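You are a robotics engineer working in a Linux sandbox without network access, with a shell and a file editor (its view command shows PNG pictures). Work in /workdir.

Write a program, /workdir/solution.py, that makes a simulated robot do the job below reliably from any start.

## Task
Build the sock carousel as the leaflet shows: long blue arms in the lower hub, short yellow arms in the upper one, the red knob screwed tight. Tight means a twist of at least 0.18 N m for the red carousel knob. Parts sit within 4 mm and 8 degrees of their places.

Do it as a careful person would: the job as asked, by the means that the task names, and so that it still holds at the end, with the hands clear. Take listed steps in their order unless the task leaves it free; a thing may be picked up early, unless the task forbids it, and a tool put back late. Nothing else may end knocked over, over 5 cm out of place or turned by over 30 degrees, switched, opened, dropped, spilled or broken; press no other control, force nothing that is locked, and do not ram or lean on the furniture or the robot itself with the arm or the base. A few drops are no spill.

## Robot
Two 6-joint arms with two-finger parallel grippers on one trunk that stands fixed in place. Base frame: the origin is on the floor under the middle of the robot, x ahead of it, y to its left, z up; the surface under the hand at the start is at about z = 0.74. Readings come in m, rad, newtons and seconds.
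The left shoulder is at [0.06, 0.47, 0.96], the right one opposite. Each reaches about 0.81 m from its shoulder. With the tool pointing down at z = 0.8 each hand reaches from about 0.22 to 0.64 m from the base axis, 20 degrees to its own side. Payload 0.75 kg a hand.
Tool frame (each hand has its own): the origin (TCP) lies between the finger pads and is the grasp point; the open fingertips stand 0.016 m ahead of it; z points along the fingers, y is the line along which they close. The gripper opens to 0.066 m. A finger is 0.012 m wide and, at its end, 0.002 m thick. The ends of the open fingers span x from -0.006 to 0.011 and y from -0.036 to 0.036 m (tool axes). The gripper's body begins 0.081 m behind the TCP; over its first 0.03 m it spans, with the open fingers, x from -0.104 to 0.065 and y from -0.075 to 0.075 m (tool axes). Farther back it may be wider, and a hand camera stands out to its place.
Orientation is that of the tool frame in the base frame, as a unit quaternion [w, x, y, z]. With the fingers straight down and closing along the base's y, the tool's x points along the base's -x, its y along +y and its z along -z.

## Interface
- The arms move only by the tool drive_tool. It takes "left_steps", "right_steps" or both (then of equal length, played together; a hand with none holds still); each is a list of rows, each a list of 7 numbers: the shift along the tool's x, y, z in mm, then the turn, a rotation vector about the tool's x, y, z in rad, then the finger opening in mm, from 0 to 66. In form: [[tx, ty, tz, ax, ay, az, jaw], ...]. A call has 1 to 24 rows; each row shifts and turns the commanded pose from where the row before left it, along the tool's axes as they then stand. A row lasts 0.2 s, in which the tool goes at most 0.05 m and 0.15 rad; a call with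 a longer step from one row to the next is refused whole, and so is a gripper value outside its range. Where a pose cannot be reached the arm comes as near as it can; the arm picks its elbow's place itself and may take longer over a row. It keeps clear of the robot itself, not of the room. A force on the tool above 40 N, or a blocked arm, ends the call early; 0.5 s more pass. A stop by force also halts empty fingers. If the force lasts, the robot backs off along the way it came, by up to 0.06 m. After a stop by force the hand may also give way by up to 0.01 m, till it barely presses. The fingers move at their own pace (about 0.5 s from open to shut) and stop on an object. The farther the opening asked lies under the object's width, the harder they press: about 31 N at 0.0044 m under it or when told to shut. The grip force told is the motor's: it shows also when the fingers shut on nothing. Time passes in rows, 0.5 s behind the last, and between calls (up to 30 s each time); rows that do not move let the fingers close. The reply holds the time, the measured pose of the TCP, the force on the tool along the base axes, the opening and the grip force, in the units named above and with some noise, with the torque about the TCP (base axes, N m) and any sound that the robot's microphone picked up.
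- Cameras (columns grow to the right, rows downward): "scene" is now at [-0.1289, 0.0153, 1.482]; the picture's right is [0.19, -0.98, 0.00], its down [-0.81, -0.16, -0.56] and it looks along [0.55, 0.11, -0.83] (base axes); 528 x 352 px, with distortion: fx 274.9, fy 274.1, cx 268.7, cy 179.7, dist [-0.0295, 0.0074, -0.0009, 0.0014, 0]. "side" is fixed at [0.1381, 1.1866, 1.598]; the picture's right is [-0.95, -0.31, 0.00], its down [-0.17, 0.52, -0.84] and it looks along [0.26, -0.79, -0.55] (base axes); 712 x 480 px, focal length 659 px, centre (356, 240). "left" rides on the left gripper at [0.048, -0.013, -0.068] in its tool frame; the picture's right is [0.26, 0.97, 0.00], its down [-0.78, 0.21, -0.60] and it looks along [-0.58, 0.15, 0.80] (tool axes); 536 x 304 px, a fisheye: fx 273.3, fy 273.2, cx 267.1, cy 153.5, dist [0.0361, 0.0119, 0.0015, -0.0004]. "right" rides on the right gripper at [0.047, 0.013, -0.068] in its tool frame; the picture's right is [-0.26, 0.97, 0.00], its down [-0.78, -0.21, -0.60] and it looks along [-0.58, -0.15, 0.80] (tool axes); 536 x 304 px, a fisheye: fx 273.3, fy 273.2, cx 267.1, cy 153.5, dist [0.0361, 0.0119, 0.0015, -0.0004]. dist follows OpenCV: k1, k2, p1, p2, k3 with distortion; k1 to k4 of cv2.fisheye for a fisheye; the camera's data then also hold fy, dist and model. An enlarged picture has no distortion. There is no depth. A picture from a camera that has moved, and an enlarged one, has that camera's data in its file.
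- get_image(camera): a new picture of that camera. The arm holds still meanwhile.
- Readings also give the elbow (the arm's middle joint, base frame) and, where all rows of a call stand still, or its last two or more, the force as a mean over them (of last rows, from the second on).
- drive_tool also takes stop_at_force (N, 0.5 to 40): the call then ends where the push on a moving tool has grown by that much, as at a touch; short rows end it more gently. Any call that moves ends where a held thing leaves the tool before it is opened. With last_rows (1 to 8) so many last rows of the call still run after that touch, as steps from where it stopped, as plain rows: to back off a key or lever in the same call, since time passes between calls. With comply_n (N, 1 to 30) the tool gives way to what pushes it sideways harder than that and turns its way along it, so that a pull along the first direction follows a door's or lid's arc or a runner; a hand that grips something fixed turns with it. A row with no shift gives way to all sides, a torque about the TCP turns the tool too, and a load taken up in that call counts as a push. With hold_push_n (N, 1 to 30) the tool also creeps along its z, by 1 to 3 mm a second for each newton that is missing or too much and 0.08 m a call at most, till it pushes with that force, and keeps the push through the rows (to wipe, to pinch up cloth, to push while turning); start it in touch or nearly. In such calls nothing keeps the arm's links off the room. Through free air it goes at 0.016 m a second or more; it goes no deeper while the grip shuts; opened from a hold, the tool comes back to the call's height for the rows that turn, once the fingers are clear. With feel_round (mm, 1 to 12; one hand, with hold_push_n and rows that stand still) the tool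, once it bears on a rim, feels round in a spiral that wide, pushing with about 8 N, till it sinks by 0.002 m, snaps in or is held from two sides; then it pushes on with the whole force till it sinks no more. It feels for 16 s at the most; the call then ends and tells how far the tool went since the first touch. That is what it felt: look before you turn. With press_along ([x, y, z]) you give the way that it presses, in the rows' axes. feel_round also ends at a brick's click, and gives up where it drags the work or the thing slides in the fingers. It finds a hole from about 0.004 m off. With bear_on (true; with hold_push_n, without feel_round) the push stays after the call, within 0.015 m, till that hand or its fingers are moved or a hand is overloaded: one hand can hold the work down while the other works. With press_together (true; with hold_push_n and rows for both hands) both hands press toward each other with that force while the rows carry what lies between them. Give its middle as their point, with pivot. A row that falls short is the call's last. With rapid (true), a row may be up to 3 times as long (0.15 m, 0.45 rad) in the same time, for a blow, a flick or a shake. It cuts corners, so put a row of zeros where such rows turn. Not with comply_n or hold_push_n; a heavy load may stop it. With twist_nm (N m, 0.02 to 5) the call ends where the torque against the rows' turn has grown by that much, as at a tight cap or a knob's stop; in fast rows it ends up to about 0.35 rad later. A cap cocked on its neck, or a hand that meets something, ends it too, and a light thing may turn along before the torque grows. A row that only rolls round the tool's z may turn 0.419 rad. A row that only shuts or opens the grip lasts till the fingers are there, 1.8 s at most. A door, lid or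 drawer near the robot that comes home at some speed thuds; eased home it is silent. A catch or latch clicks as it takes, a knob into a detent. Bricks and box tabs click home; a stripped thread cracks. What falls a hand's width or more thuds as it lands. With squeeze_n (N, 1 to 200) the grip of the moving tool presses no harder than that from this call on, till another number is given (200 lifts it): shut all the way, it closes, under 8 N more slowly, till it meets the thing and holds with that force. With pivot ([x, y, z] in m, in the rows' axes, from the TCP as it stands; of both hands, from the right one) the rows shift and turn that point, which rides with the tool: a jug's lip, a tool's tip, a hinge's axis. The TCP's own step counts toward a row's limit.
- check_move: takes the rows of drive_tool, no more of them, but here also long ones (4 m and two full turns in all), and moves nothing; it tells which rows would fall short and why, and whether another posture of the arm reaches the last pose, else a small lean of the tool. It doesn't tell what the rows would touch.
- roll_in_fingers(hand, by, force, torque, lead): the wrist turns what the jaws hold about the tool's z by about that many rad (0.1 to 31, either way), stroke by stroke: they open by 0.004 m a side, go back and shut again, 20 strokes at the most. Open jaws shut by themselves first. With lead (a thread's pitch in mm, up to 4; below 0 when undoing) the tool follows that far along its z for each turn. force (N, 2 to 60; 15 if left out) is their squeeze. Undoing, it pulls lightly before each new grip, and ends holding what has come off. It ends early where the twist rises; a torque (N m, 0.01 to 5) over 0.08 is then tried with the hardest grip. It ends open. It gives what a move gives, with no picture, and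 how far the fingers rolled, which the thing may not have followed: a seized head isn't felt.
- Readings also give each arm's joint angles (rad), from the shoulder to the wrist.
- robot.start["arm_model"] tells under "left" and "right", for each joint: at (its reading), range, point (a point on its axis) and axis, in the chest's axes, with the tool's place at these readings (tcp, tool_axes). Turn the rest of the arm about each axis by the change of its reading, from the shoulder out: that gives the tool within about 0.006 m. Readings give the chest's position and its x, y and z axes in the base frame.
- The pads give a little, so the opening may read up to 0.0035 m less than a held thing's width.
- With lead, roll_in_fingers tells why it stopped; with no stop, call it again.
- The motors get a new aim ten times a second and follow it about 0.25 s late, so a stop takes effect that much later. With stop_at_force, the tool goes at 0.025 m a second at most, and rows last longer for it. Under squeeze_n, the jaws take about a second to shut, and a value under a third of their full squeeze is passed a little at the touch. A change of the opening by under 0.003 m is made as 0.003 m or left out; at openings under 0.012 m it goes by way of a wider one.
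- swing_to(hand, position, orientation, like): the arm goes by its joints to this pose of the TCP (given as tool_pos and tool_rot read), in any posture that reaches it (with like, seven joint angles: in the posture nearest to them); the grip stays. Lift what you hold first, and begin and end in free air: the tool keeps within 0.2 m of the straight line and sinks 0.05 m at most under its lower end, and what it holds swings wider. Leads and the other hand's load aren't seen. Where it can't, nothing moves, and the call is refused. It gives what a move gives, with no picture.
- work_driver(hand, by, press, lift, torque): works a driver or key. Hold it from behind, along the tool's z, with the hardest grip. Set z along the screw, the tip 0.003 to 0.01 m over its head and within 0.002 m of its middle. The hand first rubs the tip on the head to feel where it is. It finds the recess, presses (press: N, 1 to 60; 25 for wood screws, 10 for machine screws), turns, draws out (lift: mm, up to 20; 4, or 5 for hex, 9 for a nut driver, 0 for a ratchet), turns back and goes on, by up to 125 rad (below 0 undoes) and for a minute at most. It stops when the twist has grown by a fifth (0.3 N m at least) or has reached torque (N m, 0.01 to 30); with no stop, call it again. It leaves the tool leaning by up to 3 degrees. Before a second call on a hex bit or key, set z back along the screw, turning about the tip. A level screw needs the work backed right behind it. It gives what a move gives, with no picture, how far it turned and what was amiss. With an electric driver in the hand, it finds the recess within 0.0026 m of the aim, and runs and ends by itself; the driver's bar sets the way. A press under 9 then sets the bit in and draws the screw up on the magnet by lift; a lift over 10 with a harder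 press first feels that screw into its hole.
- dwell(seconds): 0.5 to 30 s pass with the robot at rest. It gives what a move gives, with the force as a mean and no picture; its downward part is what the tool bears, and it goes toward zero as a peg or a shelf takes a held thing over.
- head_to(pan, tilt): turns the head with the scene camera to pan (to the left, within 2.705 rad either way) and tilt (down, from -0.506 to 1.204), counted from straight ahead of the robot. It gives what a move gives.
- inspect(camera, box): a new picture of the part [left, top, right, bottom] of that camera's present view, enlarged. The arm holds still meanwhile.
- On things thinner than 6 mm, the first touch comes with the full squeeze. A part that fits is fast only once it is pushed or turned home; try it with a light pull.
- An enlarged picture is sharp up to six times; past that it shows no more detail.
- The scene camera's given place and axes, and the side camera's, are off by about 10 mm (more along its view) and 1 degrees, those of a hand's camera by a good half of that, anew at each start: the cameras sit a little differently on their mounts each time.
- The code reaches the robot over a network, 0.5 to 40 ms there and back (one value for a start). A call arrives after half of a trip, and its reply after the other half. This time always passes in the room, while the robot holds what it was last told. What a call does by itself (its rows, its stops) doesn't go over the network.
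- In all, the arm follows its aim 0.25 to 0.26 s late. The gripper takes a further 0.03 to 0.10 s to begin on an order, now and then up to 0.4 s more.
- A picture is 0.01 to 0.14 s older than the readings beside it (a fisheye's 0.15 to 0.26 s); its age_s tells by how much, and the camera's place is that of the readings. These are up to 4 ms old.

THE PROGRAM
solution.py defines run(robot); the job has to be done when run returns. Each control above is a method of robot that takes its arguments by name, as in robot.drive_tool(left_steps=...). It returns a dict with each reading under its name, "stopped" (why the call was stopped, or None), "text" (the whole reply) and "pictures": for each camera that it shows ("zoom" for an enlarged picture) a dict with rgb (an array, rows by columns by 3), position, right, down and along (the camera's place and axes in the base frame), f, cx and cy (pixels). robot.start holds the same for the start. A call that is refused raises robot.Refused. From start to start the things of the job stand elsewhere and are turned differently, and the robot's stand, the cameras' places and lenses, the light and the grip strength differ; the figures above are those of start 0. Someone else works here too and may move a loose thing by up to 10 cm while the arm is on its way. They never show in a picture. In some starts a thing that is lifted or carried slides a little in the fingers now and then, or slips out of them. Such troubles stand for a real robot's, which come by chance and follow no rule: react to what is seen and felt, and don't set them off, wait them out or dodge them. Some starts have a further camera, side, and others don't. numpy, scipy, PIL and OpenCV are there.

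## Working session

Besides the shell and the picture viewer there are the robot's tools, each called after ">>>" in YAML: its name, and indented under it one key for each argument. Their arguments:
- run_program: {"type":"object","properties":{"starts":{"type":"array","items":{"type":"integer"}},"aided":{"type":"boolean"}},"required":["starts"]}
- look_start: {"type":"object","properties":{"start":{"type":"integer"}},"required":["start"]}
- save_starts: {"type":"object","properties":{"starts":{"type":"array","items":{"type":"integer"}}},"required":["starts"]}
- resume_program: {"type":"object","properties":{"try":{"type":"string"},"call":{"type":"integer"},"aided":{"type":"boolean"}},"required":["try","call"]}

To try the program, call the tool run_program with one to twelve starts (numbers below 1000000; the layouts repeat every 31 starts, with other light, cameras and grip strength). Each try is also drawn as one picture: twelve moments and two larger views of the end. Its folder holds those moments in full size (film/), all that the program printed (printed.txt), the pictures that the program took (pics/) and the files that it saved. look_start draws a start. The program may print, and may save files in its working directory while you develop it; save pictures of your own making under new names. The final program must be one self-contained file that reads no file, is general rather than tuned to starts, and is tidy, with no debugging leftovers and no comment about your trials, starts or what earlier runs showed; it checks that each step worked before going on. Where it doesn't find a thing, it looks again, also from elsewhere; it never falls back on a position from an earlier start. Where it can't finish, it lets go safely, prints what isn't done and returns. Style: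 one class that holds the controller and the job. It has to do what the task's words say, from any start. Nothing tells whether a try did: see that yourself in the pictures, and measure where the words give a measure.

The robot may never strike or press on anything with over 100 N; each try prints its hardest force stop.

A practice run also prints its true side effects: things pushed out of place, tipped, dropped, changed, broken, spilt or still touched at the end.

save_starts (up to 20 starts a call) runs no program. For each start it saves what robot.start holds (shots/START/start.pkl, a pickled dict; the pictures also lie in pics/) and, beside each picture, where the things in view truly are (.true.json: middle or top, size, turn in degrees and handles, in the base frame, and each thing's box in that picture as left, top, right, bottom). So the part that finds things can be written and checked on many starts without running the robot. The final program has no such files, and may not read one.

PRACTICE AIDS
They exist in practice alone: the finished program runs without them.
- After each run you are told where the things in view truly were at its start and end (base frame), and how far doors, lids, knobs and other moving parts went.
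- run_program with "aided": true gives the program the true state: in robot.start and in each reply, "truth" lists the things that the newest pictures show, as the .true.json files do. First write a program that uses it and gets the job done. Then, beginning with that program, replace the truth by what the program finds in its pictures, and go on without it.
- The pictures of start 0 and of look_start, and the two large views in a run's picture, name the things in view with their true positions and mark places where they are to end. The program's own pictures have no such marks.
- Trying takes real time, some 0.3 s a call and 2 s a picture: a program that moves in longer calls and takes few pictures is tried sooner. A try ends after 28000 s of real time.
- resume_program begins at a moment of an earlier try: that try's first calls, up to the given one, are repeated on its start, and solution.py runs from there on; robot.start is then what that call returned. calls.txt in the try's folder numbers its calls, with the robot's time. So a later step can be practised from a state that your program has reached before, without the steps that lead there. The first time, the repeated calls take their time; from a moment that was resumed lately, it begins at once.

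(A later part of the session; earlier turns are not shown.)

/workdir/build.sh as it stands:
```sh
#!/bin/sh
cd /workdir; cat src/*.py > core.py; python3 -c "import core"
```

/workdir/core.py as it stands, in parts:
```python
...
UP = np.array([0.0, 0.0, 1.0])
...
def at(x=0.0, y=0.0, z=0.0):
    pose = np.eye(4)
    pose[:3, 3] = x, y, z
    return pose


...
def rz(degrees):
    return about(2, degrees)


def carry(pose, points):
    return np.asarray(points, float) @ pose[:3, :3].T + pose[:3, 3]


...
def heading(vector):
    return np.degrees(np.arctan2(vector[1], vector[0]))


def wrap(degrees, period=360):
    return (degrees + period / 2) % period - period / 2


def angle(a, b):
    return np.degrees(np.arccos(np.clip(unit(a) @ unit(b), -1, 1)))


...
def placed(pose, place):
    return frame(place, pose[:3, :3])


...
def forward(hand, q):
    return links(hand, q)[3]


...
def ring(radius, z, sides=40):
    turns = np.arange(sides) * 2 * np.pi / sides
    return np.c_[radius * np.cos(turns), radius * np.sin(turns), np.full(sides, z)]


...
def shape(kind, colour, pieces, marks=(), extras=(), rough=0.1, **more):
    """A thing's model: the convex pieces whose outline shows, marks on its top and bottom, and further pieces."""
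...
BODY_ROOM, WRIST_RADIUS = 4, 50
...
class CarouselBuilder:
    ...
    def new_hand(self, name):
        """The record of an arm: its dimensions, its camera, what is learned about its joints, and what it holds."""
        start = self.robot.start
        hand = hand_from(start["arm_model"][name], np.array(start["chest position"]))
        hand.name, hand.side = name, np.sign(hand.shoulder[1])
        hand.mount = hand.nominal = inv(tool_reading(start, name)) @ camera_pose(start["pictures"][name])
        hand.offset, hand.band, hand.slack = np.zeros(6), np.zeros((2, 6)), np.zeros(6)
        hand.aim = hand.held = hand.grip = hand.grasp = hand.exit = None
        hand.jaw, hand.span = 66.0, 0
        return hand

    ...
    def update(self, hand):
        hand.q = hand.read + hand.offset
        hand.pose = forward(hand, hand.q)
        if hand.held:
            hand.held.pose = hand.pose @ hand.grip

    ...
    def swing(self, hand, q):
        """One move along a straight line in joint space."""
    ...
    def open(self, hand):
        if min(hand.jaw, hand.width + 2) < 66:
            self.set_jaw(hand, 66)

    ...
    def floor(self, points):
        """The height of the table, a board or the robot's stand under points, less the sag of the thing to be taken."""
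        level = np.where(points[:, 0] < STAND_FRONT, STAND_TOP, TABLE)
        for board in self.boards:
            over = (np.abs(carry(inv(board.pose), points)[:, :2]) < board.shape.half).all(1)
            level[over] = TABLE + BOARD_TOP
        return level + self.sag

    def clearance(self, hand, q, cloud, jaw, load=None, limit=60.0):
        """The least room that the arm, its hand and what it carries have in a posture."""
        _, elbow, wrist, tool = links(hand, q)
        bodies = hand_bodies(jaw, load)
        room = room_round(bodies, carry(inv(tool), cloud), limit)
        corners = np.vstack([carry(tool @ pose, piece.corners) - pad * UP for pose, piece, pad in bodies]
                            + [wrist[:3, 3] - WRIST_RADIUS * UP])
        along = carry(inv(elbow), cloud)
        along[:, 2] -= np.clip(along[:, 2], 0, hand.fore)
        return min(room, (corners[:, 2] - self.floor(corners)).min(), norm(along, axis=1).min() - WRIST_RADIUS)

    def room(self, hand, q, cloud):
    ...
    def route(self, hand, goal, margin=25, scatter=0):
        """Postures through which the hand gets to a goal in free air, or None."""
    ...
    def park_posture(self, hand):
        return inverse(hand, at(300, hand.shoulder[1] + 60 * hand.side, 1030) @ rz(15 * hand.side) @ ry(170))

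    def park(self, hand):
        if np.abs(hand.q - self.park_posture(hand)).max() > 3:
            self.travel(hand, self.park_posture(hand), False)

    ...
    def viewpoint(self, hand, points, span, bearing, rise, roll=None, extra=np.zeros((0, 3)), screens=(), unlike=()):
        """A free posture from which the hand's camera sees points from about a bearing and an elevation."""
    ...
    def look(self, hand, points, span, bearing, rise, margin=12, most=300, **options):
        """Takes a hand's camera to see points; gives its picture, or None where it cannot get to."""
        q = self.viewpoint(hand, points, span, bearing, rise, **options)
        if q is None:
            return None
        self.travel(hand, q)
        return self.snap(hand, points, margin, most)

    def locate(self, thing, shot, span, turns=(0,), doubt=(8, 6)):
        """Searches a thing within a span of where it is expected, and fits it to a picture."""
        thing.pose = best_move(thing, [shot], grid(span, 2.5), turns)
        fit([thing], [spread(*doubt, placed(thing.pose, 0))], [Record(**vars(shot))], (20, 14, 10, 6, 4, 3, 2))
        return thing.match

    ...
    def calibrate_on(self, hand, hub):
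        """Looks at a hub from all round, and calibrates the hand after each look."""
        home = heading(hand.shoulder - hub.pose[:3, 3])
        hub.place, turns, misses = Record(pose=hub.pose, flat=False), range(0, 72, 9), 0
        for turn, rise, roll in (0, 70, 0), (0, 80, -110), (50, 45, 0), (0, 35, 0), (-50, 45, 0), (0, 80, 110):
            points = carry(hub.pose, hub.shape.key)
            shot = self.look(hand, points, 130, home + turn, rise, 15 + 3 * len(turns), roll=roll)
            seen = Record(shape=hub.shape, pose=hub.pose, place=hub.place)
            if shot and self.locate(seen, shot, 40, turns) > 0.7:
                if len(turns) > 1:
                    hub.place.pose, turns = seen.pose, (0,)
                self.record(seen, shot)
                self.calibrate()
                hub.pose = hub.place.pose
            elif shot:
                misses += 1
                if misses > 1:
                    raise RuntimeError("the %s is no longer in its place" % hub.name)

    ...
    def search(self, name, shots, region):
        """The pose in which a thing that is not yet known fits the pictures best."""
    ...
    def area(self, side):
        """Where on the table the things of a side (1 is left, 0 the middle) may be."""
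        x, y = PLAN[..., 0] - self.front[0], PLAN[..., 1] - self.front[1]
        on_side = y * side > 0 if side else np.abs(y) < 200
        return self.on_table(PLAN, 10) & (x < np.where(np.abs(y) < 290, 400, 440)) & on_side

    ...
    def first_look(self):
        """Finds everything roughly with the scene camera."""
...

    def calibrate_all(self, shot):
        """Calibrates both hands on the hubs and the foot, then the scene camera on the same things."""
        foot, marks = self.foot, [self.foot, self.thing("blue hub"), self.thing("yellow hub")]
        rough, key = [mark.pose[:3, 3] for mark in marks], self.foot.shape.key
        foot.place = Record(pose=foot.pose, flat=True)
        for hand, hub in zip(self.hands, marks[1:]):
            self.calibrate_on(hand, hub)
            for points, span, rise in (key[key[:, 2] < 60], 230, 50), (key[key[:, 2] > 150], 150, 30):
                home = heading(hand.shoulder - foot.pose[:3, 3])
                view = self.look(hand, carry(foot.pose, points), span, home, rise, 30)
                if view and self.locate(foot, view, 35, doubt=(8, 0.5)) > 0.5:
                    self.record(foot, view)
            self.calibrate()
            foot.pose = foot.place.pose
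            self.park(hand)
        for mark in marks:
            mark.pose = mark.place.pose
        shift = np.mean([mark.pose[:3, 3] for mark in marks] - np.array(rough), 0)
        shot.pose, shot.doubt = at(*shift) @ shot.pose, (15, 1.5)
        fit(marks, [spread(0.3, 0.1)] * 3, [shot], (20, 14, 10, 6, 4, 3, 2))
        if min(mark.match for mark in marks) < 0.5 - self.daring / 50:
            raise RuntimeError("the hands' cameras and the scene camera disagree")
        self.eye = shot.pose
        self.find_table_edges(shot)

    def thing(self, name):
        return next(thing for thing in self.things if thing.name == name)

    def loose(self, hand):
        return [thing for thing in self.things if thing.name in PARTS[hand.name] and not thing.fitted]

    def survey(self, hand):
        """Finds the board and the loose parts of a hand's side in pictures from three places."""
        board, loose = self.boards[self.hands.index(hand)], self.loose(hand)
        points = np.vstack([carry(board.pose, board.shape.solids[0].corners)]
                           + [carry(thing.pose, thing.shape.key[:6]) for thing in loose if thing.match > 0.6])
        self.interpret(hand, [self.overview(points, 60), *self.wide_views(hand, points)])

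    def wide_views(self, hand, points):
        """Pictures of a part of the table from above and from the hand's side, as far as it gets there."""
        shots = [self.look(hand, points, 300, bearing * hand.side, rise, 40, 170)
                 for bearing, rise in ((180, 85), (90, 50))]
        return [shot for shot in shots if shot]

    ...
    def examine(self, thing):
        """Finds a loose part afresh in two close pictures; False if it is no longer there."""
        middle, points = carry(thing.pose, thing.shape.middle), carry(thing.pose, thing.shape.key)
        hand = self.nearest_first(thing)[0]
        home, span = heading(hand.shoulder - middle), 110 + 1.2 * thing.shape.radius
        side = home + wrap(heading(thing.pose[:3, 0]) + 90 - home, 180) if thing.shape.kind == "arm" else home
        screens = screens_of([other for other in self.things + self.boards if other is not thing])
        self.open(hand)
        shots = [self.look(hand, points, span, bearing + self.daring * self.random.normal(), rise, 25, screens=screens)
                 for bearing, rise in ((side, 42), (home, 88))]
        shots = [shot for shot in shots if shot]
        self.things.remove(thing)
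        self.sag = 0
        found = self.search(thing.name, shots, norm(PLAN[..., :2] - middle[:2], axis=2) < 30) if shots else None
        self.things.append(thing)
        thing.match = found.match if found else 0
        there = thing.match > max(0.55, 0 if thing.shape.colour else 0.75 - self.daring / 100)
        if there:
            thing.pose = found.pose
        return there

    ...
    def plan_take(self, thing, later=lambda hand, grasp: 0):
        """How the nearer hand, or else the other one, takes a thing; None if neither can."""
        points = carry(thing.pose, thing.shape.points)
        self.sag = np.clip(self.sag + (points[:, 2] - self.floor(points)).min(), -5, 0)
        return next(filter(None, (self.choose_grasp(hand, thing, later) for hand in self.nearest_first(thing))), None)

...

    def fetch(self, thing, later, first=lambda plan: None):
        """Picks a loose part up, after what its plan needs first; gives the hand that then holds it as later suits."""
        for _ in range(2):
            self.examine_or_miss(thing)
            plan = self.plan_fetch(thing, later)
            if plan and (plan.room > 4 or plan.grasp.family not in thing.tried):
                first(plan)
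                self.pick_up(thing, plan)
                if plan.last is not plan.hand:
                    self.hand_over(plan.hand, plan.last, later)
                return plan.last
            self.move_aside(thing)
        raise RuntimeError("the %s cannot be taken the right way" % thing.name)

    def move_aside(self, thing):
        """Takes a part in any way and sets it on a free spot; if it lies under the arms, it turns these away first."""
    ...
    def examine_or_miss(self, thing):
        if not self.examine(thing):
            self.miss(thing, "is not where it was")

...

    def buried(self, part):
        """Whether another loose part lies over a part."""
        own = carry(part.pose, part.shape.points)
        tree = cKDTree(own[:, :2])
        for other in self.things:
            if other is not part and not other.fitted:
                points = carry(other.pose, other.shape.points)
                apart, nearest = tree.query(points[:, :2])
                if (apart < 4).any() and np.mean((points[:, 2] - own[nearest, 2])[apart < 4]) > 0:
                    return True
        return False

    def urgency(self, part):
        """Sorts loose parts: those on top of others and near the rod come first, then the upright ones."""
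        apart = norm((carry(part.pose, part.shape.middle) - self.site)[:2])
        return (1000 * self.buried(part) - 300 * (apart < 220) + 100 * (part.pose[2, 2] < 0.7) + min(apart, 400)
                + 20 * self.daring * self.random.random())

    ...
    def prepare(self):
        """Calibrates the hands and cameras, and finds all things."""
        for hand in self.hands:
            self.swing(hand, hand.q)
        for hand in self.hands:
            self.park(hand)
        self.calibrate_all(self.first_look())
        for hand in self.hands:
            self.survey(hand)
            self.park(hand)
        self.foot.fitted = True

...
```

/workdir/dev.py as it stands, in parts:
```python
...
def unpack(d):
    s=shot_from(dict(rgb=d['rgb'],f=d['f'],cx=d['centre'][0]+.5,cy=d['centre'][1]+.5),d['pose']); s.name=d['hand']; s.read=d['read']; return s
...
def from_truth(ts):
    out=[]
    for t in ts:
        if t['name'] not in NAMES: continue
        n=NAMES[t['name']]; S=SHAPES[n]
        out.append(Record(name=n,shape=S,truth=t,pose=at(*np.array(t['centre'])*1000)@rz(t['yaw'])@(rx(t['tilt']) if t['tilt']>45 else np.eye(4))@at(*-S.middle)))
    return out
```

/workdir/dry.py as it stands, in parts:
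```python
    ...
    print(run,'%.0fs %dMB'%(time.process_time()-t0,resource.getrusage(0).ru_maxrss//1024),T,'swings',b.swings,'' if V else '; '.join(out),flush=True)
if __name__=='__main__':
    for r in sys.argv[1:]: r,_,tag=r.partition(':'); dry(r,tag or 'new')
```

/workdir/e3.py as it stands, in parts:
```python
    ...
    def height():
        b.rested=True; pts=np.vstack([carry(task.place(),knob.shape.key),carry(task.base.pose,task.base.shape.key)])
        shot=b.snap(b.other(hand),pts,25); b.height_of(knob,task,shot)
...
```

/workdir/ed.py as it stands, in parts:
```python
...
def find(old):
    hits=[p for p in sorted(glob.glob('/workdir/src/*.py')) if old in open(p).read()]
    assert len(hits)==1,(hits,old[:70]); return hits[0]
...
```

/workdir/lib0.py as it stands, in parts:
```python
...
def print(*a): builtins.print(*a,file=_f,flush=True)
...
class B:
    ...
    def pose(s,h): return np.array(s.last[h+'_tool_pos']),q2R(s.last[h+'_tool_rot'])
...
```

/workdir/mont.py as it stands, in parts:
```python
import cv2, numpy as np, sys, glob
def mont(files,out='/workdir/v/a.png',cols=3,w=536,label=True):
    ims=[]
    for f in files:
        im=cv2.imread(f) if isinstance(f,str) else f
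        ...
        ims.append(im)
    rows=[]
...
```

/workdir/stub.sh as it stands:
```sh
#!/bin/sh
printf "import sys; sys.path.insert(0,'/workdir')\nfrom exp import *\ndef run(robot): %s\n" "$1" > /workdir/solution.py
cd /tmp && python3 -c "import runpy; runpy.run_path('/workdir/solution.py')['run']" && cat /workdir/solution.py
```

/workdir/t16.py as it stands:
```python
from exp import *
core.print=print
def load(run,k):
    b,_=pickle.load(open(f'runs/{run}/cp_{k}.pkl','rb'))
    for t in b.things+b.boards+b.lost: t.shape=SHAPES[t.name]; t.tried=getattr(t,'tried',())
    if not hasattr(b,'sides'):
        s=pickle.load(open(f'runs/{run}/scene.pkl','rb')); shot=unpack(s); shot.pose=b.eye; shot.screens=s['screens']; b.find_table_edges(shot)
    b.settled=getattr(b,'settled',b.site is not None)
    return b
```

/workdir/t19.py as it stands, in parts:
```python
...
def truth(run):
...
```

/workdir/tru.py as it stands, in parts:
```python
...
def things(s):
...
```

```bash
cd /workdir && cat > e43.py <<'EOF'
import glob
def sub(old,new):
    fs=[f for f in glob.glob('/workdir/src/*.py') if old in open(f).read()]
    assert len(fs)==1,(old,fs); s=open(fs[0]).read(); assert s.count(old)==1,old
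    open(fs[0],'w').write(s.replace(old,new))
if __name__=='__main__':
    sub("hand.jaw, hand.span = 66.0, 0\n","hand.jaw, hand.span, hand.headroom = 66.0, 0, 0\n")
    sub("""        return min(room, (corners[:, 2] - self.floor(corners)).min(), norm(along, axis=1).min() - WRIST_RADIUS)
""","""        above = (corners[:, 2] - self.floor(corners)).min() - hand.headroom
        return min(room, above, norm(along, axis=1).min() - WRIST_RADIUS)
""")
    sub("""        self.calibrate_all(self.first_look())
        for hand in self.hands:
            self.survey(hand)
            self.park(hand)
""","""        shot = self.first_look()
        for hand in self.hands:  # the white parts are tall and show faintly: if one is in doubt, the hand stays above it
            sure = all(part.shape.colour or part.match > 0.6 and part.pose[2, 2] > 0.9 for part in self.loose(hand))
            hand.headroom = 0 if sure else 70
        self.calibrate_all(shot)
        for hand in self.hands:
            self.survey(hand)
            self.park(hand)
            hand.headroom = 0
""")
    sub('''    def buried(self, part):
        """Whether another loose part lies over a part."""
        own = carry(part.pose, part.shape.points)
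        tree = cKDTree(own[:, :2])
        for other in self.things:
            if other is not part and not other.fitted:
                points = carry(other.pose, other.shape.points)
                apart, nearest = tree.query(points[:, :2])
                if (apart < 4).any() and np.mean((points[:, 2] - own[nearest, 2])[apart < 4]) > 0:
                    return True
        return False

''','')
    sub("1000 * self.buried(part) - 300 * (apart < 220) + 100 * (part.pose[2, 2] < 0.7) + min(apart, 400)\n                + 20","1000 * bool(self.lying_on(part)) - 300 * (apart < 220) + 100 * (part.pose[2, 2] < 0.7)\n                + min(apart, 400) + 20")
    sub('''    def fetch(self, thing, later, first=lambda plan: None):
        """Picks a loose part up, after what its plan needs first; gives the hand that then holds it as later suits."""
        for _ in range(2):
            self.examine_or_miss(thing)
''','''    def lying_on(self, part, near=4):
        """The loose parts that lie over a part, or come so near to it."""
        own, found = carry(part.pose, part.shape.points), []
        tree = cKDTree(own[:, :2])
        for other in self.things:
            if other is not part and not other.fitted:
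                points = carry(other.pose, other.shape.points)
                apart, nearest = tree.query(points[:, :2])
                if (apart < near).any() and np.mean((points[:, 2] - own[nearest, 2])[apart < near]) > 0:
                    found.append(other)
        return found

    def uncover(self, thing):
        """Takes away what lies on a round part and would ride along on it."""
        for other in self.lying_on(thing, 2) if thing.shape.kind != "arm" else ():
            self.examine_or_miss(other)
            if other in self.lying_on(thing, 2) and self.plan_take(other):
                self.move_aside(other)
                self.examine_or_miss(thing)

    def fetch(self, thing, later, first=lambda plan: None):
        """Picks a loose part up, after what its plan needs first; gives the hand that then holds it as later suits."""
        for _ in range(2):
            self.examine_or_miss(thing)
            self.uncover(thing)
''')
EOF
python3 e43.py && ./build.sh && awk 'length>120' core.py; sed -i 's/    b.settled=getattr/    for h in b.hands: h.headroom=0\n    b.settled=getattr/' t16.py; grep -n "^Record\|^class Record" -A6 core.py | head -12
cat > y3.py <<'EOF'
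from t16 import *
import glob
for f in sorted(glob.glob('runs/030*/cp_0.pkl'))[:9]+['runs/027_start75/cp_0.pkl','runs/028_start64/cp_0.pkl']:
    b=load(f.split('/')[1],0); b.sag=0; b.daring=0
    for hand,hub in zip(b.hands,(b.thing('blue hub'),b.thing('yellow hub'))):
        line=[]
        for hr in 0,70:
            hand.headroom=hr; out=[]; q0=b.park_posture(hand); hand.read=q0-hand.offset; b.update(hand)
            home=heading(hand.shoulder-hub.pose[:3,3]); pts=carry(hub.pose,hub.shape.key)
            for turn,rise,roll in (0,70,0),(0,80,-110),(50,45,0),(0,35,0),(-50,45,0),(0,80,110):
                q=b.viewpoint(hand,pts,130,home+turn,rise,roll=roll)
                if q is None: out.append('None'); continue
                v=(forward(hand,q)@hand.mount)[:3,3]-pts.mean(0); r=b.route(hand,q)
                out.append('%d/%d/%d%s'%(norm(v),90-angle(v,UP),wrap(heading(v)-home),'' if r else '!')); hand.read=q-hand.offset; b.update(hand)
            line.append(' '.join(out))
        hand.headroom=0; hand.read=q0-hand.offset; b.update(hand)
        print(f.split('/')[1][9:],hand.name[0],line[1],flush=True)
print(line[0])
EOF
OMP_NUM_THREADS=1 timeout 200 python3 y3.py
```

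```text
        for hand in self.hands:  # the white parts are tall and show faintly: if one is in doubt, the hand stays above it
23:class Record(SimpleNamespace):
24-    """Named values, compared by identity."""
25-
26-    __eq__, __ne__, __hash__ = object.__eq__, object.__ne__, object.__hash__
27-
28-
29-# ---------------------------------------------------------------------------- poses
113 l None None None None None None
113 r None None None None None None
118 l None None None None None None
118 r None None None None None None
80 l None None None None None None
80 r None None None None None None
84 l None None None None None None
```

```bash
cd /workdir/runs/033_start131/pics && python3 ../../../mont.py 5 300 607_zoom.png 611_zoom.png 797_zoom.png 800_zoom.png 803_zoom.png 806_zoom.png 823_zoom.png 841_zoom.png 856_zoom.png 912_zoom.png; cd /workdir; sed -n '/^def merit/,/^def right_way_round/p' core.py | head -50
```

```text
def merit(thing, doubt, shots, masks):
    """Fits a thing, and tells how much of the pictures it then explains."""
    model, shots = thing.shape, [Record(**vars(shot)) for shot in shots]
    fit([thing], [doubt], shots, (10, 7, 5, 3, 2))
    if model.kind in ("board", "foot"):
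        return thing.score
    area, tint = 1e-9, 0
    for shot, mask in zip(shots, masks):
        covers = (mask * silhouette(shot, screens_of([thing])[:model.shown])) > 0
        grain = (norm((thing.pose - shot.pose)[:3, 3]) / shot.f) ** 2
        area += covers.sum() * grain
        tint += np.minimum(layer(shot, model.colour or "tinted")[covers], 0.6).sum() * grain
    if model.colour:
        return (tint - 0.15 * area) * thing.match
    wrong = max(tint / area - 0.3, 0) * 3
    thing.match -= wrong
    return thing.score - 500 * wrong


def tenon_shown(arm, shots):
    """How much the pictures speak for (below 0: against) an arm's tenon being where its pose has it."""
    points, colour, total = carry(arm.pose, block((-2, 2), (0,), range(-5, -18, -3))), arm.shape.colour, 0
    for shot in shots:
        spots = pixels(shot, points)
        seen = inside(shot, spots) & (sample(shot.rgb, spots[None])[0].max(1) > 0)
        seen &= ~covered(shot.pose[:3, 3], points, shot.screens + screens_of([arm])[:1], colour)
        total += (np.minimum(sample(layer(shot, colour), spots[None])[0], 0.5) - 0.25)[seen].sum()
    return total


def same_bar(arm, turn, roll):
    """The pose of an arm whose bar lies in the same place, turned end for end or rolled."""
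    bar = at(arm.shape.end / 2 - 2.6, 0, 4.7)
    return arm.pose @ bar @ rz(turn) @ rx(roll) @ inv(bar)


def refitted(thing, pose, shots):
    """A copy of a thing, fitted to the pictures from a pose on."""
    trial, views = Record(**{**vars(thing), "pose": pose}), [Record(**vars(shot)) for shot in shots]
    arm = thing.shape.kind == "arm"
    fit([trial], [spread(3, (8, 2, 2) if arm else 4)], views, (10, 7, 5, 3, 2))
    trial.merit = 8 * trial.match + (tenon_shown(trial, views) if arm else 0)
    return trial


def right_way_round(thing, shots):
```

View /workdir/v/a.png

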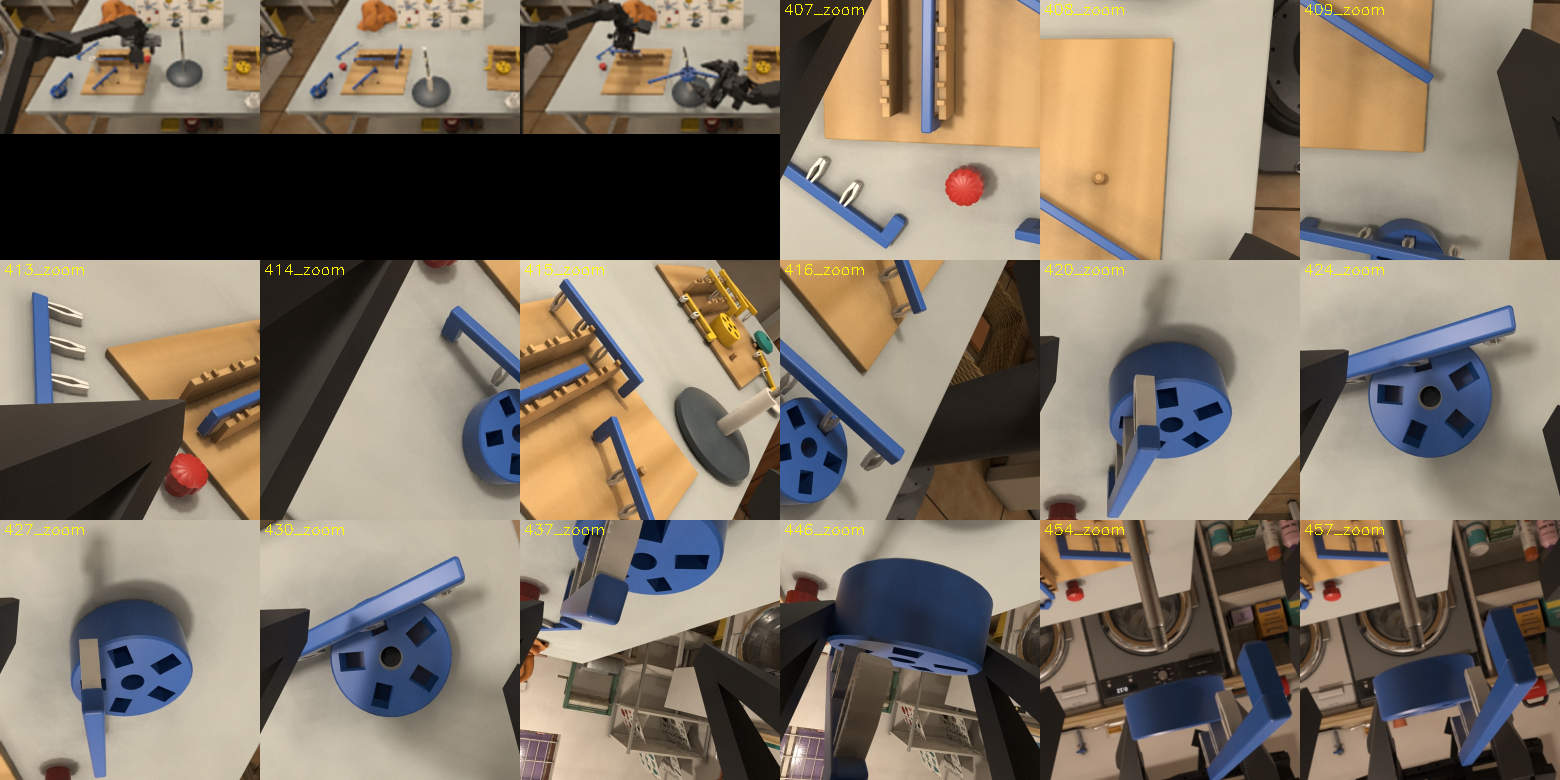

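```bash
cd /workdir && cat > e44.py <<'EOF'
from e43 import sub
sub("""        shot = self.first_look()
        for hand in self.hands:  # the white parts are tall and show faintly: if one is in doubt, the hand stays above it
            sure = all(part.shape.colour or part.match > 0.6 and part.pose[2, 2] > 0.9 for part in self.loose(hand))
            hand.headroom = 0 if sure else 70
        self.calibrate_all(shot)
        for hand in self.hands:
            self.survey(hand)
            self.park(hand)
            hand.headroom = 0
""","""        self.calibrate_all(self.first_look())
        for hand in self.hands:
            self.survey(hand)
            self.park(hand)
""")
sub("shot = self.look(hand, points, 130, home + turn,","shot = self.look(hand, points, 130 + hand.headroom, home + turn,")
sub("""            self.calibrate_on(hand, hub)
            for points, span, rise in""","""            self.find_white_part(hand, hub)
            self.calibrate_on(hand, hub)
            for points, span, rise in""")
sub('''    def calibrate_all(self, shot):
''','''    def find_white_part(self, hand, hub):
        """If the tall, faint part of a side is in doubt, finds it from high up before the hand goes down to the hub."""
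        part = next(part for part in self.loose(hand) if not part.shape.colour)
        if part.match > 0.6 and part.pose[2, 2] > 0.9:
            return
        hand.headroom = 70
        self.calibrate_on(hand, hub)
        shots = self.wide_views(hand, carry(placed(rz(0), hub.pose[:3, 3]), ring(190, 0, 12)))
        hand.headroom = 0
        if shots:
            self.things.remove(part)
            self.things.append(self.search(part.name, shots, self.area(hand.side)))

    def calibrate_all(self, shot):
'''.replace("carry(placed(rz(0), hub.pose[:3, 3]), ring(190, 0, 12))","ring(190, 0, 12) + hub.pose[:3, 3]"))
sub("""        self.sag = 0
        for hand in self.hands:
            self.swing(hand, hand.q)
""","""        self.sag = self.left.headroom = self.right.headroom = 0
        for hand in self.hands:
            self.swing(hand, hand.q)
""")
EOF
python3 e44.py && ./build.sh && awk 'length>120' core.py; sed -i 's/b.viewpoint(hand,pts,130,/b.viewpoint(hand,pts,130+hr,/; s/for hr in 0,70:/for hr in 70,:/; s/line\[1\]/line[0]/; s/\[:9\]/[:6]/' y3.py
python3 - <<'EOF'
s=open('/workdir/y3.py').read()
s=s.replace("            line.append(","""            pts=ring(190,0,12)+hub.pose[:3,3]
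            for bearing,rise in ((180,85),(90,50)):
                q=b.viewpoint(hand,pts,300,bearing*hand.side,rise)
                if q is None: out.append('None'); continue
                v=(forward(hand,q)@hand.mount)[:3,3]-pts.mean(0); out.append('W%d/%d%s'%(norm(v),90-angle(v,UP),'' if b.route(hand,q) else '!')); hand.read=q-hand.offset; b.update(hand)
            line.append(""")
open('/workdir/y3.py','w').write(s)
EOF
cat > y4.py <<'EOF'
from t16 import *
import glob,tru
for run in '027_start22 029_start82 030_start84 030_start92 032_start100 032_start101 030_start80 030_start113 030_start89 030_start91 027_start75 027_start49 032_start99'.split():
    b=load(run,0); T=from_truth(tru.things(int(run.split('start')[1])%31)); out=[]
    for t in b.things+b.boards: t.pose=at(10,22,0)@t.pose
    for hand,name in zip(b.hands,('post','spool')):
        shots=[]
        for s in pickle.load(open(f'runs/{run}/survey_{hand.name}.pkl','rb'))[1:]: shots.append(unpack(s)); shots[-1].screens=s['screens']
        b.things.remove(b.thing(name)); t0=time.process_time(); f=b.search(name,shots,b.area(hand.side)); b.things.append(f)
        u=next(u for u in T if u.name==name)
        out.append('%s e%.0f tilt %.0f m%.2f %.0fs'%(name,norm(carry(f.pose,f.shape.middle)-np.array(u.truth['centre'])*1000),angle(f.pose[:3,2],UP),f.match,time.process_time()-t0))
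    print(run,out,flush=True)
EOF
(OMP_NUM_THREADS=1 timeout 150 python3 y3.py > v/y3.txt 2>&1 &  OMP_NUM_THREADS=1 timeout 150 python3 y4.py; wait); cat v/y3.txt
```

```text
027_start22 ['post e3 tilt 0 m0.91 1s', 'spool e144 tilt 180 m0.00 4s']
029_start82 ['post e133 tilt 89 m0.71 2s', 'spool e364 tilt 180 m0.00 4s']
030_start84 ['post e2 tilt 0 m0.89 1s', 'spool e459 tilt 180 m0.00 5s']
030_start92 ['post e138 tilt 90 m0.66 4s', 'spool e10 tilt 1 m0.82 2s']
032_start100 ['post e8 tilt 0 m0.84 1s', 'spool e171 tilt 110 m0.18 4s']
032_start101 ['post e13 tilt 1 m0.86 1s', 'spool e326 tilt 110 m0.00 4s']
030_start80 ['post e217 tilt 90 m0.00 5s', 'spool e375 tilt 180 m0.00 5s']
030_start113 ['post e129 tilt 91 m0.70 2s', 'spool e8 tilt 1 m0.84 1s']
030_start89 ['post e9 tilt 1 m0.84 1s', 'spool e271 tilt 112 m0.32 4s']
030_start91 ['post e19 tilt 0 m0.86 1s', 'spool e106 tilt 109 m0.45 4s']
027_start75 ['post e177 tilt 84 m0.54 5s', 'spool e308 tilt 0 m0.00 5s']
027_start49 ['post e118 tilt 90 m0.10 5s', 'spool e3 tilt 1 m0.87 0s']
032_start99 ['post e11 tilt 0 m0.85 1s', 'spool e3 tilt 0 m0.83 2s']
113 l 200/70/-1 200/80/60 259/45/49 259/35/0 260/57/-50 200/80/-22 W389/84 W390/49
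113 r 200/70/0 200/80/62 260/57/50 259/35/0 259/45/-50 200/80/-21 W389/84 W390/49
118 l 200/70/-1 200/80/60 259/57/49 259/35/0 261/57/-50 200/80/-23 W390/84 W390/49
118 r 200/70/-19 200/80/20 260/57/50 260/47/0 260/57/-50 200/80/-60 W389/72 W390/49
80 l 200/70/0 200/80/62 200/57/50 259/47/0 260/57/-50 200/80/-20 W300/84 W300/49
80 r 200/70/0 200/80/-1 259/57/50 259/35/0 260/45/-50 200/80/-42 W389/84 W390/49
84 l 200/58/0 200/80/-2 259/45/29 259/35/0 260/57/-30 200/80/-2 W390/84 W300/49
84 r 200/70/-1 200/80/39 259/57/50 259/47/0 260/57/-50 200/89/-130 W390/84 W389/49
86 l 200/70/0 200/89/-151 199/57/9 259/47/-20 260/57/-50 200/79/-82 W300/84 W389/37
86 r 200/70/0 200/80/19 259/57/50 259/47/0 260/57/-50 200/80/-63 W390/84 W390/49
89 l 200/70/0 260/80/0 260/57/50 259/47/0 260/57/-50 200/80/-81 W389/84 W300/49
89 r 200/70/0 200/80/20 259/57/50 259/35/0 260/45/-50 200/80/62 W390/84 W389/37
75 l 200/70/-1 200/89/-134 259/45/50 259/47/0 260/57/-50 200/80/-43 W299/84 W300/49
75 r 200/70/0 200/80/1 260/57/50 259/47/0 259/57/-50 200/80/-61 W389/84 W390/49
64 l 200/70/0 201/80/83 260/57/50 260/47/-60 260/57/-50 261/80/-62 W300/84 W300/61
64 r 200/70/-21 200/80/19 259/57/50 259/35/0 260/57/-50 200/89/-145 W389/84 W390/49
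200/70/-21 200/80/19 259/57/50 259/35/0 260/57/-50 200/89/-145 W389/84 W390/49
```

```bash
cd /workdir && cat > y4.py <<'EOF'
from t16 import *
import glob,tru
mode=sys.argv[1]
for run in '027_start22 029_start82 030_start84 030_start92 032_start100 032_start101 030_start80 030_start113 030_start89 030_start91 027_start75 027_start49 032_start99'.split():
    b=load(run,0); T=from_truth(tru.things(int(run.split('start')[1])%31)); out=[]
    for hand,name in zip(b.hands,('post','spool')):
        shots=[]
        for s in pickle.load(open(f'runs/{run}/survey_{hand.name}.pkl','rb'))[1:]: shots.append(unpack(s)); shots[-1].screens=s['screens']
        known,boards=b.things,b.boards
        b.things=[t for t in known if t.name!=name] if mode=='same' else []
        t0=time.process_time(); region=b.area(hand.side)
        if mode=='bare': b.boards=[]
        f=b.search(name,shots,region); b.things,b.boards=known,boards
        u=next(u for u in T if u.name==name)
        out.append('%s e%.0f t%.0f m%.2f'%(name,norm(carry(f.pose,f.shape.middle)-np.array(u.truth['centre'])*1000),angle(f.pose[:3,2],UP),f.match))
    print(mode,run[4:],*out,flush=True)
EOF
(OMP_NUM_THREADS=1 timeout 100 python3 y4.py same > v/y3.txt 2>&1 &  OMP_NUM_THREADS=1 timeout 100 python3 y4.py bare >v/y4.txt 2>&1; wait); paste v/y3.txt v/y4.txt; sed -n '/^def unexplained/,/^def tenon/p' core.py | head -20
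```

```text
same start22 post e3 t0 m0.90 spool e7 t0 m0.80	bare start22 post e3 t0 m0.91 spool e144 t180 m0.00
same start82 post e289 t1 m0.34 spool e8 t1 m0.78	bare start82 post e163 t95 m0.74 spool e281 t110 m0.15
same start84 post e2 t0 m0.88 spool e5 t1 m0.85	bare start84 post e2 t0 m0.88 spool e5 t1 m0.85
same start92 post e9 t0 m0.89 spool e10 t1 m0.82	bare start92 post e9 t0 m0.89 spool e10 t1 m0.82
same start100 post e8 t0 m0.84 spool e5 t0 m0.84	bare start100 post e8 t0 m0.84 spool e5 t0 m0.84
same start101 post e13 t1 m0.86 spool e10 t0 m0.83	bare start101 post e13 t1 m0.85 spool e10 t1 m0.84
same start80 post e216 t90 m0.00 spool e5 t1 m0.82	bare start80 post e71 t90 m0.51 spool e5 t1 m0.82
same start113 post e8 t0 m0.86 spool e8 t1 m0.84	bare start113 post e8 t0 m0.86 spool e8 t1 m0.84
same start89 post e9 t1 m0.84 spool e59 t0 m0.88	bare start89 post e9 t1 m0.84 spool e345 t176 m0.31
same start91 post e19 t0 m0.86 spool e11 t1 m0.86	bare start91 post e19 t0 m0.86 spool e87 t110 m0.45
same start75 post e248 t90 m0.68 spool e10 t1 m0.84	bare start75 post e221 t91 m0.57 spool e10 t1 m0.84
same start49 post e225 t91 m0.64 spool e3 t0 m0.85	bare start49 post e108 t90 m0.36 spool e3 t1 m0.84
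same start99 post e11 t0 m0.84 spool e3 t0 m0.83	bare start99 post e11 t0 m0.85 spool e379 t114 m0.31
def unexplained(shot, things):
    """1 where a picture shows neither the robot nor one of the things."""
    mask = (shot.rgb.max(2) > 0) * (1 - silhouette(shot, shot.screens + screens_of(things)))
    return cv2.erode(mask, np.ones((5, 5)), borderValue=0)


def merit(thing, doubt, shots, masks):
    """Fits a thing, and tells how much of the pictures it then explains."""
    model, shots = thing.shape, [Record(**vars(shot)) for shot in shots]
    fit([thing], [doubt], shots, (10, 7, 5, 3, 2))
    if model.kind in ("board", "foot"):
        return thing.score
    area, tint = 1e-9, 0
    for shot, mask in zip(shots, masks):
        covers = (mask * silhouette(shot, screens_of([thing])[:model.shown])) > 0
        grain = (norm((thing.pose - shot.pose)[:3, 3]) / shot.f) ** 2
        area += covers.sum() * grain
        tint += np.minimum(layer(shot, model.colour or "tinted")[covers], 0.6).sum() * grain
    if model.colour:
        return (tint - 0.15 * area) * thing.match
```

```bash
cd /workdir && cat > e45.py <<'EOF'
from e43 import sub
import glob,re
f=[f for f in glob.glob('/workdir/src/*.py') if 'def find_white_part' in open(f).read()][0]
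s=open(f).read(); a=s.index('    def find_white_part'); b=s.index('    def calibrate_all'); open(f,'w').write(s[:a]+s[b:])
sub("            self.find_white_part(hand, hub)\n","")
sub("""        self.calibrate_all(self.first_look())
        for hand in self.hands:
            self.survey(hand)
            self.park(hand)
""","""        shot = self.first_look()
        for hand in self.hands:
            # The white part of a side is tall and shows faintly: while it is in doubt, the hand stays above its height.
            white = next(part for part in self.loose(hand) if not part.shape.colour)
            hand.headroom = 0 if white.match > 0.6 and white.pose[2, 2] > 0.9 else 70
        self.calibrate_all(shot)
        for hand, hub in zip(self.hands, ("blue hub", "yellow hub")):
            self.survey(hand)
            if hand.headroom:
                hand.headroom = 0
                self.calibrate_on(hand, self.thing(hub))
            self.park(hand)
""")
sub("""            shot = self.look(hand, points, 130 + hand.headroom, home + turn, rise, 15 + 3 * len(turns), roll=roll)
""","""            margin = 15 + 3 * len(turns) + hand.headroom // 7
            shot = self.look(hand, points, 130 + hand.headroom, home + turn, rise, margin, roll=roll)
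""")
sub("self.locate(seen, shot, 40, turns) > 0.7","self.locate(seen, shot, 40 + hand.headroom // 7, turns) > 0.7")
EOF
python3 e45.py && ./build.sh && awk 'length>120' core.py; diff solution.py core.py | grep '^[<>]' | cut -c1-140 | head -90; sed -n '/^def grid/,/^def /p' core.py | head -6; sed -n '/    def make_room/,/    def set_foot/p' core.py
```

```text
<         hand.jaw, hand.span = 66.0, 0
>         hand.jaw, hand.span, hand.headroom = 66.0, 0, 0
<         return min(room, (corners[:, 2] - self.floor(corners)).min(), norm(along, axis=1).min() - WRIST_RADIUS)
>         above = (corners[:, 2] - self.floor(corners)).min() - hand.headroom
>         return min(room, above, norm(along, axis=1).min() - WRIST_RADIUS)
<             shot = self.look(hand, points, 130, home + turn, rise, 15 + 3 * len(turns), roll=roll)
>             margin = 15 + 3 * len(turns) + hand.headroom // 7
>             shot = self.look(hand, points, 130 + hand.headroom, home + turn, rise, margin, roll=roll)
<             if shot and self.locate(seen, shot, 40, turns) > 0.7:
>             if shot and self.locate(seen, shot, 40 + hand.headroom // 7, turns) > 0.7:
>     def lying_on(self, part, near=4):
>         """The loose parts that lie over a part, or come so near to it."""
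>         own, found = carry(part.pose, part.shape.points), []
>         tree = cKDTree(own[:, :2])
>         for other in self.things:
>             if other is not part and not other.fitted:
>                 points = carry(other.pose, other.shape.points)
>                 apart, nearest = tree.query(points[:, :2])
>                 if (apart < near).any() and np.mean((points[:, 2] - own[nearest, 2])[apart < near]) > 0:
>                     found.append(other)
>         return found
> 
>     def uncover(self, thing):
>         """Takes away what lies on a round part and would ride along on it."""
>         for other in self.lying_on(thing, 2) if thing.shape.kind != "arm" else ():
>             self.examine_or_miss(other)
>             if other in self.lying_on(thing, 2) and self.plan_take(other):
>                 self.move_aside(other)
>                 self.examine_or_miss(thing)
> 
>             self.uncover(thing)
<     def buried(self, part):
<         """Whether another loose part lies over a part."""
<         own = carry(part.pose, part.shape.points)
<         tree = cKDTree(own[:, :2])
<         for other in self.things:
<             if other is not part and not other.fitted:
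<                 points = carry(other.pose, other.shape.points)
<                 apart, nearest = tree.query(points[:, :2])
<                 if (apart < 4).any() and np.mean((points[:, 2] - own[nearest, 2])[apart < 4]) > 0:
<                     return True
<         return False
< 
<         return (1000 * self.buried(part) - 300 * (apart < 220) + 100 * (part.pose[2, 2] < 0.7) + min(apart, 400)
<                 + 20 * self.daring * self.random.random())
>         return (1000 * bool(self.lying_on(part)) - 300 * (apart < 220) + 100 * (part.pose[2, 2] < 0.7)
>                 + min(apart, 400) + 20 * self.daring * self.random.random())
<         self.sag = 0
>         self.sag = self.left.headroom = self.right.headroom = 0
<         self.calibrate_all(self.first_look())
>         shot = self.first_look()
>             # The white part of a side is tall and shows faintly: while it is in doubt, the hand stays above its height.
>             white = next(part for part in self.loose(hand) if not part.shape.colour)
>             hand.headroom = 0 if white.match > 0.6 and white.pose[2, 2] > 0.9 else 70
>         self.calibrate_all(shot)
>         for hand, hub in zip(self.hands, ("blue hub", "yellow hub")):
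>             if hand.headroom:
>                 hand.headroom = 0
>                 self.calibrate_on(hand, self.thing(hub))
def grid(span, pitch):
    steps = np.arange(-(span // pitch), span // pitch + 1) * pitch
    return block(steps, steps, (0,))


def boxes_over(spots, size, most, aspect):
    def make_room(self):
        """Moves the parts away that lie in the foot's way, or are needed late and would then be under the arms."""
        parts = sorted(self.loose(self.left) + self.loose(self.right), key=self.urgency)
        early = [next((part for part in parts if part.name == name), None) for name in ("post", "blue hub", "blue arm")]
        for part in parts:
            if self.off_way(carry(part.pose, part.shape.points)).min() < 86 or part not in early and self.shaded(part):
                if self.plan_take(part):
                    self.examine_or_miss(part)
                    self.move_aside(part)

    def set_foot(self):
```

```bash
cd /workdir && ./stub.sh "go(robot,last=0)"
```

```text
import sys; sys.path.insert(0,'/workdir')
from exp import *
def run(robot): go(robot,last=0)
```

>>> run_program:
  starts: [106,101]

```text
start 106: the program ran to its end; ended at 265 s after 196 calls; force stops 0; side effects: none; picture: runs/034_start106/film.png
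truly, at the start (base frame, m): carousel foot middle [0.525, 0.127, 0.859], turned 168.0 degrees; blue hub middle [0.435, 0.495, 0.76], turned -90.0 degrees; long blue peg arm middle [0.568, 0.505, 0.768], turned 0.0 degrees; long blue peg arm middle [0.54, 0.571, 0.756], turned 175.0 degrees; long blue peg arm middle [0.568, 0.425, 0.768], turned 0.0 degrees; long blue peg arm middle [0.568, 0.385, 0.768], turned 0.0 degrees; long blue peg arm middle [0.568, 0.345, 0.768], turned 0.0 degrees; yellow hub middle [0.431, -0.185, 0.76], turned 33.0 degrees; short yellow peg arm middle [0.559, -0.118, 0.768], turned 3.0 degrees; short yellow peg arm middle [0.568, -0.172, 0.768], turned -179.0 degrees; short yellow peg arm middle [0.564, -0.198, 0.768], turned 3.0 degrees; short yellow peg arm middle [0.566, -0.238, 0.768], turned 3.0 degrees; short yellow peg arm middle [0.568, -0.278, 0.768], turned 3.0 degrees; white carousel post middle [0.335, 0.516, 0.777], turned 166.0 degrees; white flanged spool middle [0.353, -0.07, 0.768], turned 55.0 degrees; teal hub cover middle [0.409, -0.271, 0.761], turned 169.0 degrees
truly, at the end (base frame, m): carousel foot middle [0.525, 0.127, 0.859], turned 168.0 degrees; blue hub middle [0.437, 0.494, 0.76], turned -92.0 degrees; long blue peg arm middle [0.568, 0.505, 0.768], turned 0.0 degrees; long blue peg arm middle [0.54, 0.571, 0.756], turned 175.0 degrees; long blue peg arm middle [0.568, 0.425, 0.768], turned 0.0 degrees; long blue peg arm middle [0.568, 0.385, 0.768], turned 0.0 degrees; long blue peg arm middle [0.568, 0.345, 0.768], turned 0.0 degrees; yellow hub middle [0.431, -0.185, 0.76], turned 33.0 degrees; short yellow peg arm middle [0.559, -0.118, 0.768], turned 3.0 degrees; short yellow peg arm middle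 [0.568, -0.172, 0.768], turned -179.0 degrees; short yellow peg arm middle [0.564, -0.198, 0.768], turned 3.0 degrees; short yellow peg arm middle [0.566, -0.238, 0.768], turned 3.0 degrees; short yellow peg arm middle [0.568, -0.278, 0.768], turned 3.0 degrees; white carousel post middle [0.375, 0.523, 0.759], turned 134.0 degrees; white flanged spool middle [0.353, -0.07, 0.768], turned 55.0 degrees; teal hub cover middle [0.409, -0.271, 0.761], turned 169.0 degrees

start 101: the program ran to its end; ended at 333 s after 243 calls; force stops 0; side effects: none; picture: runs/034_start101/film.png
truly, at the start (base frame, m): carousel foot middle [0.569, 0.087, 0.859], turned -75.0 degrees; blue hub middle [0.494, 0.524, 0.752], turned -11.0 degrees; long blue peg arm middle [0.634, 0.491, 0.762], turned -99.0 degrees; long blue peg arm middle [0.595, 0.376, 0.768], turned -2.0 degrees; long blue peg arm middle [0.389, 0.413, 0.756], turned -118.0 degrees; long blue peg arm middle [0.522, 0.258, 0.764], turned -111.0 degrees; long blue peg arm middle [0.617, 0.296, 0.764], turned -86.0 degrees; yellow hub middle [0.432, -0.231, 0.76], turned -149.0 degrees; short yellow peg arm middle [0.601, -0.155, 0.768], turned 0.0 degrees; short yellow peg arm middle [0.601, -0.195, 0.768], turned 0.0 degrees; short yellow peg arm middle [0.601, -0.235, 0.768], turned 0.0 degrees; short yellow peg arm middle [0.492, -0.301, 0.752], turned -7.0 degrees; short yellow peg arm middle [0.534, -0.349, 0.752], turned 174.0 degrees; white carousel post middle [0.689, 0.476, 0.785], turned 163.0 degrees; white flanged spool middle [0.49, -0.112, 0.776], turned 3.0 degrees; teal hub cover middle [0.417, -0.353, 0.756], turned 161.0 degrees
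truly, at the end (base frame, m): carousel foot middle [0.569, 0.087, 0.859], turned -75.0 degrees; blue hub middle [0.44, 0.591, 0.752], turned -13.0 degrees; long blue peg arm middle [0.634, 0.491, 0.762], turned -99.0 degrees; long blue peg arm middle [0.595, 0.376, 0.768], turned -2.0 degrees; long blue peg arm middle [0.389, 0.413, 0.756], turned -118.0 degrees; long blue peg arm middle [0.522, 0.258, 0.764], turned -111.0 degrees; long blue peg arm middle [0.617, 0.296, 0.764], turned -86.0 degrees; yellow hub middle [0.432, -0.231, 0.76], turned -149.0 degrees; short yellow peg arm middle [0.601, -0.155, 0.768], turned 0.0 degrees; short yellow peg arm middle [0.601, -0.195, 0.768], turned 0.0 degrees; short yellow peg arm middle [0.601, -0.235, 0.768], turned 0.0 degrees; short yellow peg arm middle [0.492, -0.301, 0.752], turned -7.0 degrees; short yellow peg arm middle [0.534, -0.349, 0.752], turned 174.0 degrees; white carousel post middle [0.689, 0.476, 0.785], turned 163.0 degrees; white flanged spool middle [0.49, -0.112, 0.776], turned 3.0 degrees; teal hub cover middle [0.417, -0.353, 0.756], turned 161.0 degrees
```

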